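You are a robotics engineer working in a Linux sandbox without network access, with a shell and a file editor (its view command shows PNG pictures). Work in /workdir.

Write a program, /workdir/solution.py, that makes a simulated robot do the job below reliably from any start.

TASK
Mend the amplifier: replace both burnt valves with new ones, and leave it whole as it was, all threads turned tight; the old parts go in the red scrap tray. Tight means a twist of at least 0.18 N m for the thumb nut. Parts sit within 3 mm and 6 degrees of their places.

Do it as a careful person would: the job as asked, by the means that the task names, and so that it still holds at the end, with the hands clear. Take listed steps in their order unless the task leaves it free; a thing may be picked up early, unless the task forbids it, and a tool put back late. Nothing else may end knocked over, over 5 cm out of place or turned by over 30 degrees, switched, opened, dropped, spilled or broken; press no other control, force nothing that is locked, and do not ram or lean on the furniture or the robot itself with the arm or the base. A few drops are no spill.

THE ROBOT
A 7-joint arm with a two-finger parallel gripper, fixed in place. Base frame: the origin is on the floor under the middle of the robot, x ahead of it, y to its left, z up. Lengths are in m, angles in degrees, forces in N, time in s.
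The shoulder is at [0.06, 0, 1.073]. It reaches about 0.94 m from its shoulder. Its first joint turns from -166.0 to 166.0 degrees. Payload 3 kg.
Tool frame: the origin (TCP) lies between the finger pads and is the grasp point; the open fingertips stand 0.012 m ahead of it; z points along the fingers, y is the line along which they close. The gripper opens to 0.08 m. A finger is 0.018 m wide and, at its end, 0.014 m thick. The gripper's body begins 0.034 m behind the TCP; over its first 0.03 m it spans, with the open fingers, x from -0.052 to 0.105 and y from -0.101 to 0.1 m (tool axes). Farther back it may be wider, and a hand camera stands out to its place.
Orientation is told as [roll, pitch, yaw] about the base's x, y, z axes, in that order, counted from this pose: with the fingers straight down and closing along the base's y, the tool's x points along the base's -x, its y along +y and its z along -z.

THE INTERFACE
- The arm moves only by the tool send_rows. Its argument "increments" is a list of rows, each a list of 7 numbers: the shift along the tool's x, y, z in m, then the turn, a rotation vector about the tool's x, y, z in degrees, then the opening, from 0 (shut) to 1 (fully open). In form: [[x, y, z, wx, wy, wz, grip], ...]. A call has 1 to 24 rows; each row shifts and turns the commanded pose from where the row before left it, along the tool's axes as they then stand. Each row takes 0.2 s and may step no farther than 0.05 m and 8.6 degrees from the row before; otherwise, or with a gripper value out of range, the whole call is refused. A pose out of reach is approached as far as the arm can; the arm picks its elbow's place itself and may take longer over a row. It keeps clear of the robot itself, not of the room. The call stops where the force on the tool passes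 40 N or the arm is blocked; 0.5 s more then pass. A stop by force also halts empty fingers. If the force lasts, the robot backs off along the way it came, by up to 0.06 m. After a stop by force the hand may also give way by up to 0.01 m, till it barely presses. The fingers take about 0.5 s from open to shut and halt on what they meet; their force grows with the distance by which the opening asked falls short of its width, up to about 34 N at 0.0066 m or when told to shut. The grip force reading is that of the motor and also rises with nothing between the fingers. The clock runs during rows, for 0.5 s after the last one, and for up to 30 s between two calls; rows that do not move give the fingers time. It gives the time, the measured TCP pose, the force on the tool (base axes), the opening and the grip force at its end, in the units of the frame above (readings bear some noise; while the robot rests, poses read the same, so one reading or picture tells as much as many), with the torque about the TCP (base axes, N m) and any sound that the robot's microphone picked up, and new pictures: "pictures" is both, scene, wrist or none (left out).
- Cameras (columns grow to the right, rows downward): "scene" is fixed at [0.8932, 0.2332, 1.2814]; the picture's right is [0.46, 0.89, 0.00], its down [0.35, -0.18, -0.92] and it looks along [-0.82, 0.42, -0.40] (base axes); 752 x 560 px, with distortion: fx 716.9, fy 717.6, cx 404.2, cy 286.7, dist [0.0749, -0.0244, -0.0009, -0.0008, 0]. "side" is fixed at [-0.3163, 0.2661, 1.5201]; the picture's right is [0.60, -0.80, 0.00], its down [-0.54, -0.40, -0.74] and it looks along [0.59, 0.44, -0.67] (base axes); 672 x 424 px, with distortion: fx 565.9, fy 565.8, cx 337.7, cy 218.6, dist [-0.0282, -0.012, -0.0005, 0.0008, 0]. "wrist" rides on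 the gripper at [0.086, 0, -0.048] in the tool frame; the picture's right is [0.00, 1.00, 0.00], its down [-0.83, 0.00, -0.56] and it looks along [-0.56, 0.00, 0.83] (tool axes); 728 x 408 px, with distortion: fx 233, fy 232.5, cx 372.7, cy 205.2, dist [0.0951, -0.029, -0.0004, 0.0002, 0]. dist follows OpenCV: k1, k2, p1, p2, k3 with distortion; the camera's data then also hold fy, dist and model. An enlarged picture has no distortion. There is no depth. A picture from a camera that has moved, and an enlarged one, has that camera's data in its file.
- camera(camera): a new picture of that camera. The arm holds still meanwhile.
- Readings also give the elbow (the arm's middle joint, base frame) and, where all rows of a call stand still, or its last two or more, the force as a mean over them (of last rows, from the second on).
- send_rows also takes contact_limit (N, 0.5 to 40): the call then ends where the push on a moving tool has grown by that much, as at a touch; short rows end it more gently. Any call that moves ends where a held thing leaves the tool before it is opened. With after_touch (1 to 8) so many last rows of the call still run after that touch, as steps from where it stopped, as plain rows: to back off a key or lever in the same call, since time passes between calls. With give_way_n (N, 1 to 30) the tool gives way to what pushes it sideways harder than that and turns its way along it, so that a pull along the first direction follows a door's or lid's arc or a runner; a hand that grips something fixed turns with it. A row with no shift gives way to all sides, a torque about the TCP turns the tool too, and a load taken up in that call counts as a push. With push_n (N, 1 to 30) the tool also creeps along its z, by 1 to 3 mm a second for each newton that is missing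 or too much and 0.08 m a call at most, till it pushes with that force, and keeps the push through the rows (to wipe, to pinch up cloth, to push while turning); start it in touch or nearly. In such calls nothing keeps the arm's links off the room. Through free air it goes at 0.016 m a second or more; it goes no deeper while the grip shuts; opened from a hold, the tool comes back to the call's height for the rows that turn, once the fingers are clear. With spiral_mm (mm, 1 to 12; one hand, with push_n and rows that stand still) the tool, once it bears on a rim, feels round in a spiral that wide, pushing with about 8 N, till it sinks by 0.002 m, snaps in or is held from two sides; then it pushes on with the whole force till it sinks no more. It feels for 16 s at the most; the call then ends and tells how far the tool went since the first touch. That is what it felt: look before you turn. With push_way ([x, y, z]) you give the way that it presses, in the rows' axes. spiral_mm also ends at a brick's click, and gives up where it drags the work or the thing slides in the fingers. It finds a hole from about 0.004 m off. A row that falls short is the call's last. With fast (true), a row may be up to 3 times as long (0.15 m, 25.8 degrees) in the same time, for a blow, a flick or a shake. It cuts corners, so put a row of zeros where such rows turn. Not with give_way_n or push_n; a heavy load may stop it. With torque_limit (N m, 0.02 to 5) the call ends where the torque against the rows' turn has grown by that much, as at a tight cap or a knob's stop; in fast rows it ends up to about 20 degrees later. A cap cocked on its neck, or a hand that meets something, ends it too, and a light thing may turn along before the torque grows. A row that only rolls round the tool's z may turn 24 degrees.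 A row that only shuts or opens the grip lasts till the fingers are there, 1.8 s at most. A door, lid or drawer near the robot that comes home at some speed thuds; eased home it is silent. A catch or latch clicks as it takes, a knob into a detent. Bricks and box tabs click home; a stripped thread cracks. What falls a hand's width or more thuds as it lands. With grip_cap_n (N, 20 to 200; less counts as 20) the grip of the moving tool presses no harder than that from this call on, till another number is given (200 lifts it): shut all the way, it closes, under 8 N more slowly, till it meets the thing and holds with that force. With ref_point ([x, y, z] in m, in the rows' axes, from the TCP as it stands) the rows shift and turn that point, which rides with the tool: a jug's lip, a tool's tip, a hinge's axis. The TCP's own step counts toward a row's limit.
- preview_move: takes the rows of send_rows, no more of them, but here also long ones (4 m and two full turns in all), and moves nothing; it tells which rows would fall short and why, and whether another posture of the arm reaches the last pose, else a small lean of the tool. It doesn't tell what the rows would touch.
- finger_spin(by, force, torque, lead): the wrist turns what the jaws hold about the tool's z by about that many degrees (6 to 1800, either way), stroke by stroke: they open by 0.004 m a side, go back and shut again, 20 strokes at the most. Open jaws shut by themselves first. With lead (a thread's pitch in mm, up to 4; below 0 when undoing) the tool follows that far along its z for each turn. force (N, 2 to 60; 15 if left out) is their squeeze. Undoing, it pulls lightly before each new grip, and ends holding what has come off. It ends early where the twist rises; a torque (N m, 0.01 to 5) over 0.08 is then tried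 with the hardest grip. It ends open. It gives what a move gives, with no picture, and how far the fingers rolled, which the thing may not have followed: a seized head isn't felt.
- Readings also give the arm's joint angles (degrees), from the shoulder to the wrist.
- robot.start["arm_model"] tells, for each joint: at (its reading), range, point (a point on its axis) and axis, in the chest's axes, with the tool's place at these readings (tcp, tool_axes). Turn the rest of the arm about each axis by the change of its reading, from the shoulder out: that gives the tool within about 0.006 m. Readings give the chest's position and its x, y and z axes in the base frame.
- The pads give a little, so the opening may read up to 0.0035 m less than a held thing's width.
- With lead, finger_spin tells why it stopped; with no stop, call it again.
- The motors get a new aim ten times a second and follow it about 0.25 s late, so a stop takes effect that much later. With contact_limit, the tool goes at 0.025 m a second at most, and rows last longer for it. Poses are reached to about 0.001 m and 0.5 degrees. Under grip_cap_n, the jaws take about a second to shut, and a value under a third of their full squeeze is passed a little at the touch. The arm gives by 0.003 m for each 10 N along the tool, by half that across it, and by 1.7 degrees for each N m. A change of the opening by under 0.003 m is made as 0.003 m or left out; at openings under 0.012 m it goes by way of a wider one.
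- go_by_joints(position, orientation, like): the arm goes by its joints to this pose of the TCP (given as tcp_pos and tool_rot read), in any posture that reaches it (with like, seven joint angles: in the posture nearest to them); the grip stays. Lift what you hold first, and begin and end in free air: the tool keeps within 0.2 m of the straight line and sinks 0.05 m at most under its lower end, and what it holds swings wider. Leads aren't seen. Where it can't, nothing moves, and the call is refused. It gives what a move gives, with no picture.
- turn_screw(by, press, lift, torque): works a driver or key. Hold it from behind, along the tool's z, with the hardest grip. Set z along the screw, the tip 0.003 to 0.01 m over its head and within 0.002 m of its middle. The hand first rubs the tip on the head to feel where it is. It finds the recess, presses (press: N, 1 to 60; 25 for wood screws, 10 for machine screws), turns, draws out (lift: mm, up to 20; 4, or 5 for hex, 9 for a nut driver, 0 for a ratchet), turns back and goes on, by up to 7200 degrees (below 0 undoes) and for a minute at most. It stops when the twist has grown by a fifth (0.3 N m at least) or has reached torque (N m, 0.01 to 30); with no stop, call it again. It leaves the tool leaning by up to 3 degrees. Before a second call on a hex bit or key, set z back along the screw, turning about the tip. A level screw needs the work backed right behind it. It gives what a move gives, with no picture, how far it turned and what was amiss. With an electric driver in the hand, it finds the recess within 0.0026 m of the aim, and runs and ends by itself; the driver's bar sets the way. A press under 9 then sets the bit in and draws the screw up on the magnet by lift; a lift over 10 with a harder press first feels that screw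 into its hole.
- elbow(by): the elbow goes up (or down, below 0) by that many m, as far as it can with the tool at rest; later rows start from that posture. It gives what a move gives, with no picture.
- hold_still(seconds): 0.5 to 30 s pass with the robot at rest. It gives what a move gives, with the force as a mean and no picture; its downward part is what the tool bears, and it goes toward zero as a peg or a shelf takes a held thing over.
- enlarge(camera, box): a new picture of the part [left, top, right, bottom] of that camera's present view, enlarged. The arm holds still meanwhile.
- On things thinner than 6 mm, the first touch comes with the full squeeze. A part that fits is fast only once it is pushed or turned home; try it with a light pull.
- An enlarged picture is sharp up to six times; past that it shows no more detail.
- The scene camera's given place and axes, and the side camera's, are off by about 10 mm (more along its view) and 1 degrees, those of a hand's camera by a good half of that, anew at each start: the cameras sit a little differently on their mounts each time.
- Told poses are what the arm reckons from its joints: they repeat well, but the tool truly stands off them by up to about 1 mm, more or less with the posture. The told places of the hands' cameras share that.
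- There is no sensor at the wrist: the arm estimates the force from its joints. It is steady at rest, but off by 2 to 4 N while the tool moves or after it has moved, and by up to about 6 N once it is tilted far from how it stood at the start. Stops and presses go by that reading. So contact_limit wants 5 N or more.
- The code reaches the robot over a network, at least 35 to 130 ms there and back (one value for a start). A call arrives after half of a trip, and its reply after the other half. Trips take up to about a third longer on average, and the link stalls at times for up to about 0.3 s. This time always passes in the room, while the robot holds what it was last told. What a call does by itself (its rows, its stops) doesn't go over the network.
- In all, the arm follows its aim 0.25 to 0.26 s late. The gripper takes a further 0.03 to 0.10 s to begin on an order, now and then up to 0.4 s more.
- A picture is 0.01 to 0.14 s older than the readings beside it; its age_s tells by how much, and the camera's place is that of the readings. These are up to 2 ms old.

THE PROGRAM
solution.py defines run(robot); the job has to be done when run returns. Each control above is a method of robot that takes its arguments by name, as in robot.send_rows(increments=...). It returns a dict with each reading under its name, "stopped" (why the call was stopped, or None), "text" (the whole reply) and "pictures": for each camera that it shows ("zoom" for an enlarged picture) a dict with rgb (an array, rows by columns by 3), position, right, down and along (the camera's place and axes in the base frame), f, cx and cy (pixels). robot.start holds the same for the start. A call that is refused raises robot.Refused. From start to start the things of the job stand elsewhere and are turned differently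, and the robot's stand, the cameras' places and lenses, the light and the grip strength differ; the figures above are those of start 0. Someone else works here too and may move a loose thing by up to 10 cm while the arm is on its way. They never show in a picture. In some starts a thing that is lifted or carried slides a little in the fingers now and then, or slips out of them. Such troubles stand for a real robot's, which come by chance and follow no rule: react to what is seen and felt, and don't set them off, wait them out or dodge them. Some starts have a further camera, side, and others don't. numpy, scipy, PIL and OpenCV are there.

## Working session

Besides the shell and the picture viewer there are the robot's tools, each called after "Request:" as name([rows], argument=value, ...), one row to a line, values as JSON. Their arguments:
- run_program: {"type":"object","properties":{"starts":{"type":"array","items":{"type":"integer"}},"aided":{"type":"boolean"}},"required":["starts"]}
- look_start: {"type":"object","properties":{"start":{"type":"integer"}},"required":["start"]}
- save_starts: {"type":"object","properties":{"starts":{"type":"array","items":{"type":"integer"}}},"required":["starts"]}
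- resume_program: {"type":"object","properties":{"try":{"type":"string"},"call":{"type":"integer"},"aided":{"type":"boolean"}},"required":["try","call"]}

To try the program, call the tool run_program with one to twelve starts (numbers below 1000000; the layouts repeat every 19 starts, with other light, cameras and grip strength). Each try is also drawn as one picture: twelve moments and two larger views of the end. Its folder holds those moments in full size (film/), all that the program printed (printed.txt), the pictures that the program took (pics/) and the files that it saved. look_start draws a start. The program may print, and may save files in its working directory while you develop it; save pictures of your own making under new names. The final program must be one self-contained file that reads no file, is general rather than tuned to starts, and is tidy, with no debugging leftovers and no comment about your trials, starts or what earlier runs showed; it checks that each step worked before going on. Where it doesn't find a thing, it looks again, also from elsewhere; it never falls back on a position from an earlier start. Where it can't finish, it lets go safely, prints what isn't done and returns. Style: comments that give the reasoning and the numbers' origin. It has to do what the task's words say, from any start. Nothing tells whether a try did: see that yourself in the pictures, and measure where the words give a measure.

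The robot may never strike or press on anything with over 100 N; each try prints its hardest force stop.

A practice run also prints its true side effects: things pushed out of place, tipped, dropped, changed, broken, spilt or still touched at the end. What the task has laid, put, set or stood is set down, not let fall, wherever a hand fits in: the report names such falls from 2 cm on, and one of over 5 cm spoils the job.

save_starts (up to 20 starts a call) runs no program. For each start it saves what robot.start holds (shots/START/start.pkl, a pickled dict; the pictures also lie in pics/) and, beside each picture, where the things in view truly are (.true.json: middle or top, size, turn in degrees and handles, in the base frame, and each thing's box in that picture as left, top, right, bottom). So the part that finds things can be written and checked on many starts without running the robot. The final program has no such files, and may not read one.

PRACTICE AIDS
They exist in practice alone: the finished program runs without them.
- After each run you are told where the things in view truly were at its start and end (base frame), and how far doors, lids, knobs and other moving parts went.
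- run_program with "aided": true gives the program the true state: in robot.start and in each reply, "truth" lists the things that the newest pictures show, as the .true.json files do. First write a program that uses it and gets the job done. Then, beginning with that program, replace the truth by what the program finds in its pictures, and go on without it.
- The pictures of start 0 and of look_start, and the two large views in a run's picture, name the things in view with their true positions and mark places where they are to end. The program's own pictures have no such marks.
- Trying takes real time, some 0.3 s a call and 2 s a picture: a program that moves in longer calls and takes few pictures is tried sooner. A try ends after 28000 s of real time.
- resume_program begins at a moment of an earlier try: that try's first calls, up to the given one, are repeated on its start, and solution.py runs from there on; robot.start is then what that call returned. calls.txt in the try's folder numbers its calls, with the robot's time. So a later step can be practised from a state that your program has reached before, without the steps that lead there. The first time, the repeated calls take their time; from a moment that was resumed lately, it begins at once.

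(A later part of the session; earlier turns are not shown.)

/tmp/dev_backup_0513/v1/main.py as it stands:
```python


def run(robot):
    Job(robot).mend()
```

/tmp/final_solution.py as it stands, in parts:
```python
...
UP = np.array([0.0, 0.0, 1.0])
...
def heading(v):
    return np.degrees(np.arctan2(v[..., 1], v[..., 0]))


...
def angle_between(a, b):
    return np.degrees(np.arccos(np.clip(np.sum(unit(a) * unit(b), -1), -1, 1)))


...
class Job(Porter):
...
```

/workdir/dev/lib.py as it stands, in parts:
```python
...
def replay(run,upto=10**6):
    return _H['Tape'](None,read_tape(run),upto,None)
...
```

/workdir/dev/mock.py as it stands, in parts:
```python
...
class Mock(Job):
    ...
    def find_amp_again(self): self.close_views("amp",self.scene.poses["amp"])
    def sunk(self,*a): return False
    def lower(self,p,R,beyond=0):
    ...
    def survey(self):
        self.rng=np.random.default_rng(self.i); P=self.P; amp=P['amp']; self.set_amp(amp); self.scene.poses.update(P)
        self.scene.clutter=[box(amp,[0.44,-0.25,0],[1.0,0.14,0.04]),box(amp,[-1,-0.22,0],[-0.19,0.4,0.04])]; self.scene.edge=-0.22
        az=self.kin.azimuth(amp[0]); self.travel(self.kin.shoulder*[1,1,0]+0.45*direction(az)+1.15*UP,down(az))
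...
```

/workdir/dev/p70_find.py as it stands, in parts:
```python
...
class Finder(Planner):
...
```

```bash
cd /workdir/dev; sed -i 's/def sunk(self/def impossible(self/' mock.py; grep "examine new" ../runs/048_start507/log.txt | head -4;  for d in ../runs/0[34]*; do s=${d##*start}; [ $((s%19)) = 13 ] && [ -f $d/log.txt ] && echo $d $(grep "examine new" $d/log.txt | sed -n 3p); done; cat > t116.py <<'EOF'
from lib import *
import lib
old=Finder.measure_valve; of=fit
def spy(*a,**k):
    r=of(*a,**k)
    if a[1] in(end_outlines,valve_outlines): print('   ',a[1].__name__,round(r[1],2),int(heading(r[0][1][:,2])),int(angle_between(r[0][1][:,2],UP)-90))
    return r
lib.fit=spy
for run in sys.argv[1:]:
    j=Job(replay(run,46))
    try: j.survey()
    except BaseException as e: print('ended',repr(e)[:80])
EOF
python3 t116.py 048_start507 2>&1 | grep -v "^spot\|^lower\|^calib" | tail -26
```

```text
examine new 0 0.3238 [196.9586, 51.9374, 53.3151] 0.5725
examine new 0 0.314 [271.6787, 59.2546, 53.3148] 0.5725
examine new 0 0.7797 [324.5609, 112.2886, 19.3905] 49.4259
examine new 1 0.8283 [261.1033, 8.2552, 15.832] 0.6867
../runs/035_start203 examine new 0 0.7377 [325.3823, 112.2881, 19.4682] 49.4497
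../runs/048_start507 examine new 0 0.7797 [324.5609, 112.2886, 19.3905] 49.4259
amp? 49.9051 0.8677
gains [0.9951, 0.9894, 1.0157]
examine card 0.9891 [301.5273, 155.7075, 7.9999] 0.5238
examine tray 1.0 [265.1316, -107.8689, 7.6989] 2.7518
examine holder 0.9899 [236.0287, 53.9366, 8.2954] 0.5725
examine new 0 0.3238 [196.9586, 51.9374, 53.3151] 0.5725
examine new 0 0.314 [271.6787, 59.2546, 53.3148] 0.5725
    valve_outlines 0.47 2 2
    end_outlines 0.44 2 2
    valve_outlines 0.86 4 10
    end_outlines 0.73 4 10
    valve_outlines 0.43 178 1
    end_outlines 0.32 178 1
    valve_outlines 0.48 -179 11
    end_outlines 0.39 -179 11
examine new 0 0.7797 [324.5609, 112.2886, 19.3905] 49.4259
    valve_outlines 0.83 -44 1
    end_outlines 0.71 -44 1
    valve_outlines 0.43 -39 10
    end_outlines 0.55 -39 10
    valve_outlines 0.72 134 1
    end_outlines 0.22 134 1
    valve_outlines 0.46 136 10
    end_outlines 0.25 136 10
examine new 1 0.8283 [261.1033, 8.2552, 15.832] 0.6867
```

```bash
cd /workdir/dev; f(){ sed 's/>nut c0 L0//g; s/>bar c[0-9] L0//g; s/ z44//g'; }; ./mk t101.py 15,257.5,-42.5,-4.6 15,257.5,-41,175 | f | cut -c1-400; time ./mk mock.py $(seq 0 18) | f | cut -c1-22 | tr '\n' '|'; cat /tmp/m0.txt /tmp/m1.txt | f | grep "holder\|!" | cut -c1-230
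```

```text
[258. -42.] -4.6 0.0: 15 FAIL invalid 0s 1calls 
[258. -41.] 175.0 0.0: 15 FAIL invalid 0s 1calls 
0 OK 37s 155calls >nut|2 OK 43s 149calls >nut|4 OK 41s 151calls >nut|6 OK 65s 154calls >nut|8 OK 41s 154calls >nut|10 OK 45s 149calls >nu|12 OK 78s 171calls >nu|14 OK 36s 149calls >nu|16 OK 48s 147calls >nu|18 OK 49s 150calls >nu|1 OK 93s 157calls >nut|3 OK 40s 153calls >nut|5 OK 41s 152calls >nut|7 OK 18s 111calls >nut|9 OK 39s 151calls >nut|11 OK 64s 150calls >nu|13 OK 52s 148calls >nu|15 OK 65s 172calls >nu|17 OK 44s 152calls >nu|0 OK 37s 155calls >nut c2 L0  >old0 c4 L29 >old1 c4 L29 >new0 c7 L1 end (75,-145) >new0 c3 L21 >new0 c3 L9 >new1 c13 L32 end ! (75,-145) >new1 c3 L21 >new1 c3 L19  >nut c1 L0
2 OK 43s 149calls >nut c2 L0  >old0 c3 L39 >old1 c4 L29 MISS1 >new1 c7 L1 end (105,-145) >new1 c4 L21 >new1 c3 L9 >new0 c13 L28 ! (105,-145) >new0 c5 L21 B-12/21 >new0 c5 L0 z49  >nut c1 L0
12 OK 78s 171calls >nut c2 L0  B39/8 >old0 c4 L29 >old1 c4 L19 >new1 c8 L1 end (90,-145) B48/8 >new1 c6 L21 B-23/15 FAST22 >new1 c3 L19 >holder c5 L0 ! (270,5) >new0 c12 L8 end ! (105,-115) >new0 c5 L21 B-20/56 MISS1 >new0 c3 L19 
18 OK 49s 150calls >nut c2 L0  >old0 c3 L39 >old1 c5 L29 z50 >new1 c2 L11 (105,-144) >new1 c5 L21 >new1 c3 L9 >new0 c11 L24 end ! (105,-144) >new0 c5 L21 >new0 c3 L9  >nut c1 L0
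3 OK 40s 153calls >nut c2 L0  B39/9 >old0 c4 L39 >old1 c6 L29 B8/52 >new1 c8 L1 (105,-130) B55/7 >new1 c5 L21 B-23/32 >new1 c3 L19 >new0 c15 L21 end ! (90,-129) B22/6 >new0 c5 L21 B7/32 >new0 c3 L19  B9/39 >nut c1 L0
15 OK 65s 172calls >nut c2 L0  >old0 c4 L39 >old1 c5 L19 z50 >new1 c8 L8 end (90,-145) >new1 c5 L21 B0/40 >new1 c2 L9 >holder c7 L14 (345,5) >new0 c6 L12 (90,-130) >new0 c3 L21 >new0 c3 L9  >nut c2 L0 >holder c0 L0 (237,22)
real	8m8.249s
user	15m11.074s
sys	0m21.743s
```

```bash
cd /workdir/dev; mkdir -p v8; cp p*.py v8/; ./build.sh main.py; wc -l ../solution.py; cat build.sh; cat final.py; cat main.py
```

```text
2703 ../solution.py
2703 ../solution.py
#!/bin/bash
# build.sh MAIN [run call]: development build
cd /workdir/dev
cat p[0-8][0-9]_*.py $1 tape.py > ../solution.py
if [ -n "$2" ]; then echo "RESUME=('$(basename $(ls -d ../runs/$2*))',$3)" >> ../solution.py; fi
python3 -m py_compile ../solution.py && wc -l ../solution.py
"""Builds the final solution.py from the parts, without the practice logging, and lints it."""
import glob,ast,re,collections
src=''.join(open(f).read() for f in sorted(glob.glob('/workdir/dev/p[0-8][0-9]_*.py')))
src='\n'.join(l for l in src.split('\n') if not l.strip().startswith('say(') and '#DEV' not in l)
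src=re.sub(r'\n{4,}','\n\n\n',src)
src=re.sub(r'(?<=[^\n])\n\n(# -{20,}\n# )',r'\n\n\n\1',src).rstrip('\n')+'\n'
tree=ast.parse(src); assert 'say(' not in src and '_tb' not in src
words=collections.Counter(re.findall(r'[A-Za-z_]\w*',src))
for n in ast.walk(tree):
    names=[n.name] if isinstance(n,(ast.FunctionDef,ast.ClassDef)) else [n.id] if isinstance(n,ast.Name) and isinstance(n.ctx,ast.Store) else [n.attr] if isinstance(n,ast.Attribute) and isinstance(n.ctx,ast.Store) else [(n.asname or n.name)] if isinstance(n,ast.alias) else []
    for x in names:
        if words[x]<2 and x!='run': print('unused',x)
for f in ast.walk(tree):
    if isinstance(f,ast.FunctionDef):
        st={n.id for n in ast.walk(f) if isinstance(n,ast.Name) and isinstance(n.ctx,ast.Store)}|{a.arg for a in f.args.args}
        ld={n.id for n in ast.walk(f) if isinstance(n,ast.Name) and isinstance(n.ctx,ast.Load)}
        if st-ld-{'_','self'}: print('unused local',f.name,st-ld-{'_','self'})
for k,l in enumerate(src.split('\n'),1):
    if len(l)>120: print(k,len(l),l.strip()[:200])
open('/tmp/final_solution.py','w').write(src); print(len(src.split('\n')),'lines')
```

Request:
run_program(starts=[509,511,521,522,523,525,526,527])

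```text
start 509: the program ran to its end; ended at 946 s after 322 calls; force stops 0; side effects: none; picture: runs/050_start509/film.png
truly, at the start (base frame, m): retainer bar middle [0.173, 0.725, 0.874], turned -45.0 degrees; power valve middle [0.393, 0.609, 0.755], turned -140.0 degrees; power valve middle [0.438, 0.546, 0.756], turned 125.0 degrees; thumb nut middle [0.173, 0.725, 0.885], turned -45.0 degrees; burnt valve middle [0.146, 0.752, 0.829], turned -45.0 degrees; burnt valve middle [0.2, 0.698, 0.829], turned -45.0 degrees; red scrap tray top [0.278, 0.45, 0.744], turned 134.0 degrees; scrap tray middle [0.278, 0.45, 0.756], turned -46.0 degrees; switch washer middle [0.382, 0.305, 0.756], turned -45.0 degrees; switch nut middle [0.419, 0.269, 0.758], turned -45.0 degrees
truly, at the end (base frame, m): retainer bar middle [0.173, 0.725, 0.874], turned -45.0 degrees; power valve middle [0.2, 0.698, 0.829], turned -45.0 degrees; power valve middle [0.146, 0.752, 0.829], turned -46.0 degrees; thumb nut middle [0.173, 0.725, 0.885], turned 126.0 degrees; burnt valve middle [0.252, 0.48, 0.76], turned -49.0 degrees; burnt valve middle [0.302, 0.417, 0.76], turned 120.0 degrees; red scrap tray top [0.278, 0.45, 0.744], turned 134.0 degrees; scrap tray middle [0.278, 0.45, 0.756], turned -46.0 degrees; valve holder middle [0.356, 0.574, 0.752], turned -43.0 degrees; switch washer middle [0.382, 0.305, 0.756], turned -45.0 degrees; small pickup ring middle [0.45, 0.309, 0.757], turned 45.0 degrees; switch nut middle [0.419, 0.269, 0.758], turned -45.0 degrees; large pickup ring middle [0.499, 0.357, 0.757], turned 45.0 degrees; parts board middle [0.507, 0.366, 0.749], turned -45.0 degrees; bridge pickup middle [0.548, 0.407, 0.761], turned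 45.0 degrees; switch tip middle [0.45, 0.238, 0.756], turned -45.0 degrees
nut: the jaws did not shut to its width
The amplifier is mended.

start 511: the program ran to its end; ended at 866 s after 283 calls; force stops 0; side effects: none; picture: runs/050_start511/film.png
truly, at the start (base frame, m): retainer bar middle [0.244, 0.513, 0.874], turned -45.0 degrees; power valve middle [0.547, 0.352, 0.756], turned -159.0 degrees; power valve middle [0.533, 0.286, 0.756], turned 107.0 degrees; thumb nut middle [0.244, 0.513, 0.885], turned -45.0 degrees; burnt valve middle [0.217, 0.54, 0.829], turned -45.0 degrees; burnt valve middle [0.271, 0.486, 0.829], turned -45.0 degrees; red scrap tray top [0.362, 0.249, 0.744], turned 148.0 degrees; large pickup ring middle [0.569, 0.145, 0.757], turned 45.0 degrees; switch washer middle [0.453, 0.093, 0.756], turned -45.0 degrees; scrap tray middle [0.362, 0.249, 0.756], turned -32.0 degrees; small pickup ring middle [0.521, 0.097, 0.757], turned 45.0 degrees; valve holder middle [0.47, 0.347, 0.752], turned -46.0 degrees; bridge pickup middle [0.619, 0.194, 0.761], turned 45.0 degrees; parts board middle [0.578, 0.153, 0.749], turned -45.0 degrees; switch nut middle [0.489, 0.057, 0.758], turned -45.0 degrees; neck pickup middle [0.664, 0.24, 0.761], turned 45.0 degrees
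truly, at the end (base frame, m): retainer bar middle [0.244, 0.512, 0.874], turned -45.0 degrees; power valve middle [0.217, 0.539, 0.829], turned -45.0 degrees; power valve middle [0.271, 0.486, 0.829], turned -45.0 degrees; thumb nut middle [0.244, 0.513, 0.885], turned 112.0 degrees; burnt valve middle [0.334, 0.243, 0.76], turned -125.0 degrees; burnt valve middle [0.401, 0.225, 0.76], turned -12.0 degrees; red scrap tray top [0.362, 0.249, 0.744], turned 148.0 degrees; scrap tray middle [0.362, 0.249, 0.756], turned -32.0 degrees; valve holder middle [0.47, 0.347, 0.752], turned -46.0 degrees; switch washer middle [0.453, 0.093, 0.756], turned -45.0 degrees; small pickup ring middle [0.521, 0.097, 0.757], turned 45.0 degrees; large pickup ring middle [0.569, 0.145, 0.757], turned 45.0 degrees; switch nut middle [0.489, 0.057, 0.758], turned -45.0 degrees; parts board middle [0.578, 0.153, 0.749], turned -45.0 degrees; bridge pickup middle [0.619, 0.194, 0.761], turned 45.0 degrees; switch tip middle [0.52, 0.025, 0.756], turned -45.0 degrees
new 0: it slipped out of the fingers
nut: it slipped out of the fingers
The amplifier is mended.

start 521: the program ran to its end; ended at 943 s after 283 calls; force stops 0; side effects: none; picture: runs/050_start521/film.png
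truly, at the start (base frame, m): retainer bar middle [0.492, 0.548, 0.874], turned -45.0 degrees; power valve middle [0.735, 0.332, 0.755], turned 45.0 degrees; power valve middle [0.807, 0.353, 0.755], turned -171.0 degrees; thumb nut middle [0.491, 0.548, 0.885], turned -45.0 degrees; burnt valve middle [0.465, 0.575, 0.829], turned -45.0 degrees; burnt valve middle [0.518, 0.521, 0.829], turned -45.0 degrees; red scrap tray top [0.614, 0.275, 0.744], turned 129.0 degrees
truly, at the end (base frame, m): retainer bar middle [0.491, 0.548, 0.874], turned -45.0 degrees; power valve middle [0.464, 0.575, 0.829], turned -45.0 degrees; power valve middle [0.518, 0.521, 0.829], turned -46.0 degrees; thumb nut middle [0.491, 0.548, 0.885], turned -10.0 degrees; burnt valve middle [0.584, 0.279, 0.76], turned 37.0 degrees; burnt valve middle [0.635, 0.239, 0.76], turned -49.0 degrees; red scrap tray top [0.614, 0.275, 0.744], turned 129.0 degrees; scrap tray middle [0.614, 0.275, 0.756], turned -51.0 degrees; switch washer middle [0.689, 0.154, 0.756], turned -47.0 degrees; small pickup ring middle [0.758, 0.156, 0.757], turned 43.0 degrees; switch nut middle [0.725, 0.117, 0.758], turned -47.0 degrees; valve holder middle [0.72, 0.415, 0.752], turned -47.0 degrees; large pickup ring middle [0.807, 0.203, 0.757], turned 43.0 degrees; parts board middle [0.816, 0.211, 0.749], turned -47.0 degrees; switch tip middle [0.755, 0.085, 0.756], turned -47.0 degrees; bridge pickup middle [0.858, 0.251, 0.761], turned 43.0 degrees
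The amplifier is mended.

start 522: the program ran to its end; ended at 908 s after 289 calls; force stops 0; side effects: none; picture: runs/050_start522/film.png
truly, at the start (base frame, m): retainer bar middle [0.103, 0.654, 0.874], turned -45.0 degrees; power valve middle [0.427, 0.496, 0.755], turned -153.0 degrees; power valve middle [0.321, 0.445, 0.755], turned -118.0 degrees; thumb nut middle [0.103, 0.654, 0.885], turned -45.0 degrees; burnt valve middle [0.076, 0.681, 0.829], turned -45.0 degrees; burnt valve middle [0.129, 0.627, 0.829], turned -45.0 degrees; red scrap tray top [0.227, 0.369, 0.744], turned 140.0 degrees; scrap tray middle [0.227, 0.369, 0.756], turned -40.0 degrees; switch washer middle [0.311, 0.235, 0.756], turned -45.0 degrees; valve holder middle [0.355, 0.502, 0.752], turned -47.0 degrees; switch nut middle [0.348, 0.198, 0.758], turned -45.0 degrees; small pickup ring middle [0.38, 0.238, 0.757], turned 45.0 degrees; large pickup ring middle [0.428, 0.286, 0.757], turned 45.0 degrees
truly, at the end (base frame, m): retainer bar middle [0.102, 0.653, 0.874], turned -45.0 degrees; power valve middle [0.075, 0.68, 0.829], turned -45.0 degrees; power valve middle [0.129, 0.627, 0.829], turned -46.0 degrees; thumb nut middle [0.102, 0.654, 0.885], turned 103.0 degrees; burnt valve middle [0.201, 0.399, 0.76], turned -42.0 degrees; burnt valve middle [0.263, 0.348, 0.76], turned 129.0 degrees; red scrap tray top [0.227, 0.369, 0.744], turned 140.0 degrees; scrap tray middle [0.227, 0.369, 0.756], turned -40.0 degrees; switch washer middle [0.311, 0.235, 0.756], turned -45.0 degrees; valve holder middle [0.355, 0.502, 0.752], turned -47.0 degrees; small pickup ring middle [0.38, 0.238, 0.757], turned 45.0 degrees; switch nut middle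 [0.348, 0.198, 0.758], turned -45.0 degrees; large pickup ring middle [0.428, 0.286, 0.757], turned 45.0 degrees; parts board middle [0.436, 0.295, 0.749], turned -45.0 degrees; switch tip middle [0.379, 0.167, 0.756], turned -45.0 degrees; bridge pickup middle [0.477, 0.336, 0.761], turned 45.0 degrees
bar: it does not seem to be where it was
The amplifier is mended.

start 523: the program ran to its end; ended at 864 s after 275 calls; force stops 0; side effects: none; picture: runs/050_start523/film.png
truly, at the start (base frame, m): retainer bar middle [0.685, 0.34, 0.874], turned -90.0 degrees; power valve middle [0.789, 0.104, 0.755], turned -10.0 degrees; power valve middle [0.73, 0.015, 0.755], turned -94.0 degrees; thumb nut middle [0.685, 0.34, 0.885], turned -90.0 degrees; burnt valve middle [0.685, 0.378, 0.829], turned -90.0 degrees; burnt valve middle [0.685, 0.302, 0.829], turned -90.0 degrees; red scrap tray top [0.581, 0.05, 0.744], turned 91.0 degrees
truly, at the end (base frame, m): retainer bar middle [0.685, 0.341, 0.874], turned -90.0 degrees; power valve middle [0.685, 0.302, 0.829], turned -91.0 degrees; power valve middle [0.685, 0.378, 0.829], turned -92.0 degrees; thumb nut middle [0.685, 0.34, 0.885], turned -114.0 degrees; burnt valve middle [0.56, 0.07, 0.76], turned 180.0 degrees; burnt valve middle [0.584, 0.008, 0.76], turned -23.0 degrees; red scrap tray top [0.581, 0.05, 0.744], turned 91.0 degrees; scrap tray middle [0.581, 0.05, 0.756], turned -89.0 degrees; valve holder middle [0.699, 0.109, 0.752], turned -92.0 degrees; switch washer middle [0.536, -0.104, 0.756], turned -90.0 degrees; small pickup ring middle [0.587, -0.15, 0.757], turned 0.0 degrees; switch nut middle [0.536, -0.156, 0.758], turned -90.0 degrees; large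 pickup ring middle [0.655, -0.15, 0.757], turned 0.0 degrees; parts board middle [0.667, -0.15, 0.749], turned -90.0 degrees; bridge pickup middle [0.725, -0.15, 0.761], turned 0.0 degrees; switch tip middle [0.536, -0.2, 0.756], turned -90.0 degrees
The amplifier is mended.

start 525: the program ran to its end; ended at 997 s after 316 calls; force stops 0; side effects: none; picture: runs/050_start525/film.png
truly, at the start (base frame, m): retainer bar middle [0.492, 0.407, 0.874], turned -45.0 degrees; power valve middle [0.742, 0.295, 0.755], turned -146.0 degrees; power valve middle [0.762, 0.17, 0.756], turned 77.0 degrees; thumb nut middle [0.491, 0.407, 0.885], turned -45.0 degrees; burnt valve middle [0.465, 0.433, 0.829], turned -45.0 degrees; burnt valve middle [0.518, 0.38, 0.829], turned -45.0 degrees; red scrap tray top [0.608, 0.115, 0.744], turned 142.0 degrees; scrap tray middle [0.608, 0.115, 0.756], turned -38.0 degrees
truly, at the end (base frame, m): retainer bar middle [0.491, 0.406, 0.874], turned -45.0 degrees; power valve middle [0.518, 0.38, 0.829], turned -45.0 degrees; power valve middle [0.464, 0.433, 0.829], turned -46.0 degrees; thumb nut middle [0.491, 0.407, 0.885], turned -82.0 degrees; burnt valve middle [0.583, 0.139, 0.759], turned 144.0 degrees; burnt valve middle [0.64, 0.091, 0.76], turned -36.0 degrees; red scrap tray top [0.608, 0.115, 0.744], turned 142.0 degrees; scrap tray middle [0.608, 0.115, 0.756], turned -38.0 degrees; switch washer middle [0.7, -0.013, 0.756], turned -45.0 degrees; valve holder middle [0.723, 0.25, 0.752], turned -44.0 degrees; small pickup ring middle [0.769, -0.009, 0.757], turned 45.0 degrees; switch nut middle [0.737, -0.049, 0.758], turned -45.0 degrees; large pickup ring middle [0.817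, 0.039, 0.757], turned 45.0 degrees; parts board middle [0.825, 0.047, 0.749], turned -45.0 degrees; switch tip middle [0.768, -0.081, 0.756], turned -45.0 degrees; bridge pickup middle [0.866, 0.088, 0.761], turned 45.0 degrees
The amplifier is mended.

start 526: the program ran to its end; ended at 894 s after 274 calls; force stops 0; side effects: none; picture: runs/050_start526/film.png
truly, at the start (base frame, m): retainer bar middle [0.315, 0.513, 0.874], turned -45.0 degrees; power valve middle [0.623, 0.362, 0.761], turned -2.0 degrees; power valve middle [0.505, 0.333, 0.755], turned 36.0 degrees; thumb nut middle [0.315, 0.513, 0.885], turned -45.0 degrees; burnt valve middle [0.288, 0.54, 0.829], turned -45.0 degrees; burnt valve middle [0.342, 0.486, 0.829], turned -45.0 degrees; red scrap tray top [0.426, 0.249, 0.744], turned 138.0 degrees; switch washer middle [0.523, 0.093, 0.756], turned -45.0 degrees; switch nut middle [0.56, 0.057, 0.758], turned -45.0 degrees; small pickup ring middle [0.592, 0.097, 0.757], turned 45.0 degrees; scrap tray middle [0.426, 0.249, 0.756], turned -42.0 degrees; switch tip middle [0.591, 0.025, 0.756], turned -45.0 degrees; large pickup ring middle [0.64, 0.145, 0.757], turned 45.0 degrees; parts board middle [0.648, 0.153, 0.749], turned -45.0 degrees
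truly, at the end (base frame, m): retainer bar middle [0.315, 0.513, 0.874], turned -45.0 degrees; power valve middle [0.341, 0.486, 0.829], turned -45.0 degrees; power valve middle [0.288, 0.539, 0.829], turned -44.0 degrees; thumb nut middle [0.315, 0.513, 0.885], turned -82.0 degrees; burnt valve middle [0.395, 0.25, 0.76], turned -134.0 degrees; burnt valve middle [0.459, 0.223, 0.76], turned 70.0 degrees; red scrap tray top [0.426, 0.249, 0.744], turned 138.0 degrees; scrap tray middle [0.426, 0.249, 0.756], turned -42.0 degrees; switch washer middle [0.523, 0.093, 0.756], turned -45.0 degrees; valve holder middle [0.519, 0.383, 0.752], turned -45.0 degrees; small pickup ring middle [0.592, 0.097, 0.757], turned 45.0 degrees; switch nut middle [0.56, 0.057, 0.758], turned -45.0 degrees; large pickup ring middle [0.64, 0.145, 0.757], turned 45.0 degrees; parts board middle [0.648, 0.153, 0.749], turned -45.0 degrees; bridge pickup middle [0.689, 0.194, 0.761], turned 45.0 degrees; switch tip middle [0.591, 0.025, 0.756], turned -45.0 degrees
The amplifier is mended.

start 527: the program ran to its end; ended at 900 s after 282 calls; force stops 0; side effects: none; picture: runs/050_start527/film.png
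truly, at the start (base frame, m): retainer bar middle [0.492, 0.548, 0.874], turned -45.0 degrees; power valve middle [0.69, 0.366, 0.755], turned 26.0 degrees; power valve middle [0.791, 0.442, 0.756], turned 43.0 degrees; thumb nut middle [0.491, 0.548, 0.885], turned -45.0 degrees; burnt valve middle [0.465, 0.575, 0.829], turned -45.0 degrees; burnt valve middle [0.518, 0.521, 0.829], turned -45.0 degrees; red scrap tray top [0.617, 0.292, 0.744], turned 133.0 degrees
truly, at the end (base frame, m): retainer bar middle [0.491, 0.547, 0.874], turned -45.0 degrees; power valve middle [0.518, 0.521, 0.829], turned -44.0 degrees; power valve middle [0.464, 0.575, 0.829], turned -45.0 degrees; thumb nut middle [0.491, 0.548, 0.885], turned -92.0 degrees; burnt valve middle [0.639, 0.258, 0.76], turned -49.0 degrees; burnt valve middle [0.586, 0.321, 0.76], turned -90.0 degrees; red scrap tray top [0.617, 0.292, 0.744], turned 133.0 degrees; scrap tray middle [0.617, 0.292, 0.756], turned -47.0 degrees; valve holder middle [0.705, 0.422, 0.752], turned -38.0 degrees; switch washer middle [0.7, 0.129, 0.756], turned -45.0 degrees; small pickup ring middle [0.769, 0.132, 0.757], turned 45.0 degrees; large pickup ring middle [0.817, 0.18, 0.757], turned 45.0 degrees; switch nut middle [0.737, 0.092, 0.758], turned -45.0 degrees; parts board middle [0.825, 0.189, 0.749], turned -45.0 degrees; bridge pickup middle [0.866, 0.23, 0.761], turned 45.0 degrees; switch tip middle [0.768, 0.061, 0.756], turned -45.0 degrees
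The amplifier is mended.
```

```bash
cd /workdir/dev; ls ../runs | tail -9; grep -n -B14 -A10 "does not seem" ../runs/050_start522/printed.txt | cut -c1-220 | grep -v "spot new" | head -60
```

```text
049_start520
050_start509
050_start511
050_start521
050_start522
050_start523
050_start525
050_start526
050_start527
1:bar: it does not seem to be where it was
2-The amplifier is mended.
```

```bash
cd /workdir/dev; grep -n -B14 -A14 "did not shut" ../runs/050_start509/printed.txt | cut -c1-220 | grep -v "spot new" | head -60
```

```text
1:nut: the jaws did not shut to its width
2-The amplifier is mended.
```

```bash
cd /workdir/dev; cat lg; ls ../runs/050_start522 | head; W=200 ./lg 050_start522 | grep -v "spot new" | grep -n -B25 -A25 "does not seem" | cut -c1-200
```

```text
#!/bin/bash
# lg RUN [from] [to] : compact log (notes, stops and unusual replies only); ALL=1 for everything
f=$(ls -d /workdir/runs/$1*/log.txt | head -1)
awk -v a=${2:-0} -v b=${3:-99999} -v all=${ALL:-0} '/^#/{n=substr($1,2)+0} n>=a&&n<=b{ if(all||$0!~/^#/||$0!~/(\] *$|enlarge|camera)/) print ($0~/^#/?"":"@" n " ") $0}' $f | sed -e 's/, /,/g' | cut -c1-${W:-230}
calls.txt
film
film.png
log.txt
pics
printed.txt
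solution.py
tape.pkl
95-@165 PLAN new 0 9.1908 [-3.0,-8.9066,36.6625] [1.0,-0.0,-0.0] 74.1202 goal [-105.5173,-130.6989,15.6762]
96-@167 confirm new 0 0.8935 [0.0642,0.299,-0.0659] 0.119
97-@168 lower [-0.4677,-0.0234,-0.2496]
98-#173 send_r 24r contact=6.0 t561 [-0.0738,0.6303,0.7581] [-2,1,-177] F [0,-2,0] Tz 0.36 o 0.0734 42 q [96,44,7,104,-11,31,-74] stopped in row 22: TOUCH
99-@173 lower [1.4492,0.1617,-0.0835]
100-@181 examine new 0 0.7255 [-97.9081,-125.051,15.4348] -60.4189
101-@181 PLAN new 0 6.2256 [-1.8794,0.0,49.684] [0.9397,0.0,-0.342] 28.6 goal [319.9402,70.0216,52.9553]
102-@184 confirm new 0 0.6422 [-0.0185,-0.1388,-0.0985] 0.0557
103-@185 lower [-0.5374,0.1782,0.3081]
104-#190 send_r 23r contact=6.0 t607 [0.3803,0.4762,0.8142] [1,70,-16] F [-1,0,3] Tz -0.09 o 0.0277 42 q [50,53,-14,88,60,100,28] stopped in row 22: TOUCH
105-@190 lower [0.2481,-0.0294,0.7837]
106-@196 examine holder 0.9104 [285.701,71.0175,8.0289] 178.4144
107-@200 examine new 0 0.6979 [319.608,69.9465,52.9731] -151.6064
108-@202 mark 0.7414 1.1436 55 120 [319.8507,70.0347,23.957]
109-@202 PLAN new 0 2.3224 [0.0,0.0,44.0] [0.2418,0.2418,-0.9397] 28.6 goal [-38.0,-0.0,89.0]
110-@204 confirm new 0 0.6514 [0.0463,0.076,-0.0136] 0.0
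111-@205 lower [0.5621,0.685,1.1801]
112-@209 slide [75,69,58,60,54,49,39,44,35,26,26]
113-@210 confirm amp 0.91 [0.343,-0.1512,0.0069] 0.3087
114-#211 send_r 23r contact=6.0 t642 [0.076,0.6803,0.8463] [0,20,90] F [-2,0,2] Tz 0.25 o 0.0274 42 q [95,52,-9,70,7,78,-4] stopped in row 21: TOUCH
115-@211 lower [0.515,0.1778,2.5234]
116-#218 send_r 1r t647 [0.0759,0.6806,0.8448] [0,20,90] F [-2,-10,26] Tz 0.22 o 0.0274 42 q [94,52,-9,70,6,78,-4]  heard: snap
117-@218 pushed 0.014 [0.0759,0.6806,0.8448] [-2.4,-9.5,26.1] True
118-@221 PLAN bar 0.9051 [0.0,0.0,13.8] [0.0,0.0,-1.0] 32.0 goal [0.0,0.0,138.0]
119-@223 confirm bar 0.2196 [0.055,-0.0503,0.0075] 1.4996
120:@223 MISHAP bar: it does not seem to be where it was
121-@228 examine bar 0.3046 [101.4854,-141.4464,7.992] -60.1454
122-@230 spot bar 0.994 [143.7004,-151.0299,8.0]
123-@230 spot bar 0.4404 [157.7004,-175.0299,8.0]
124-@230 spot bar 0.435 [129.7004,-125.0299,8.0]
125-@230 spot bar 0.3529 [109.7004,-85.0299,8.0]
126-@230 spot bar 0.3516 [179.7004,-213.0299,8.0]
127-@230 spot bar 0.347 [189.7004,-161.0299,8.0]
128-@234 examine bar 0.9356 [143.3554,-150.2175,7.6018] 119.6692
129-@234 PLAN bar 1.9021 [0.0,0.0,13.8] [0.0,0.0,-1.0] 32.0 goal [0.0,0.0,138.0]
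130-@236 confirm bar 0.9747 [0.2213,0.3691,0.0793] 0.0511
131-@237 lower [0.1972,0.3491,-0.5577]
132-@241 confirm amp 0.5853 [0.5521,-0.353,-0.0001] 0.1739
133-#242 send_r 23r contact=6.0 t683 [0.1024,0.6529,0.8822] [0,0,135] F [-1,-1,2] Tz 0.22 o 0.031 42 q [95,32,-10,103,7,46,-53] stopped in row 23: TOUCH
134-@242 lower [0.0245,-0.3727,-1.3766]
135-@248 amp again 0.8344 [0.3329,-0.0986,-0.4262] [-0.001,-0.0004,0.0337]
136-@252 examine bar 0.9689 [0.5523,-0.2011,137.333] -0.2253
137-@252 PLAN nut 0.9769 [0.0,0.0,14.8] [0.0,0.0,-1.0] 26.0 goal [0.0,0.0,146.0]
138-@254 confirm nut 0.9896 [0.2934,0.4542,-0.1129] 0.0
139-@255 lower [0.0672,-0.7344,-0.9401]
140-@259 confirm bar 0.996 [-0.2693,0.6232,0.1246] 0.0636
141-#260 send_r 20r contact=6.0 t711 [0.1024,0.6535,0.9031] [0,0,135] F [-2,0,-1] Tz 0.07 o 0.0252 42 q [97,30,-12,103,8,48,-54] stopped in row 17: TOUCH
142-@260 lower [0.0245,0.2273,4.5234]
143-#262 send_r 9r contact=6.0 t714 [0.1031,0.6529,0.8971] [0,0,135] F [0,0,0] Tz 0.29 o 0.0252 41 q [96,30,-11,103,8,48,-54] stopped in row 8: TOUCH
144-@262 lower [0.7245,-0.3727,-1.4766]
145-#263 finger force=20 by=360 torque=0.3 lead=0.8 t742 [0.1021,0.6537,0.8966] [0,0,135] F [-1,-1,0] Tz 0.2 o 0.0396 0 q [77,31,10,103,-7,47,-44]  fingers rolled: 360.0 strokes: 4
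```

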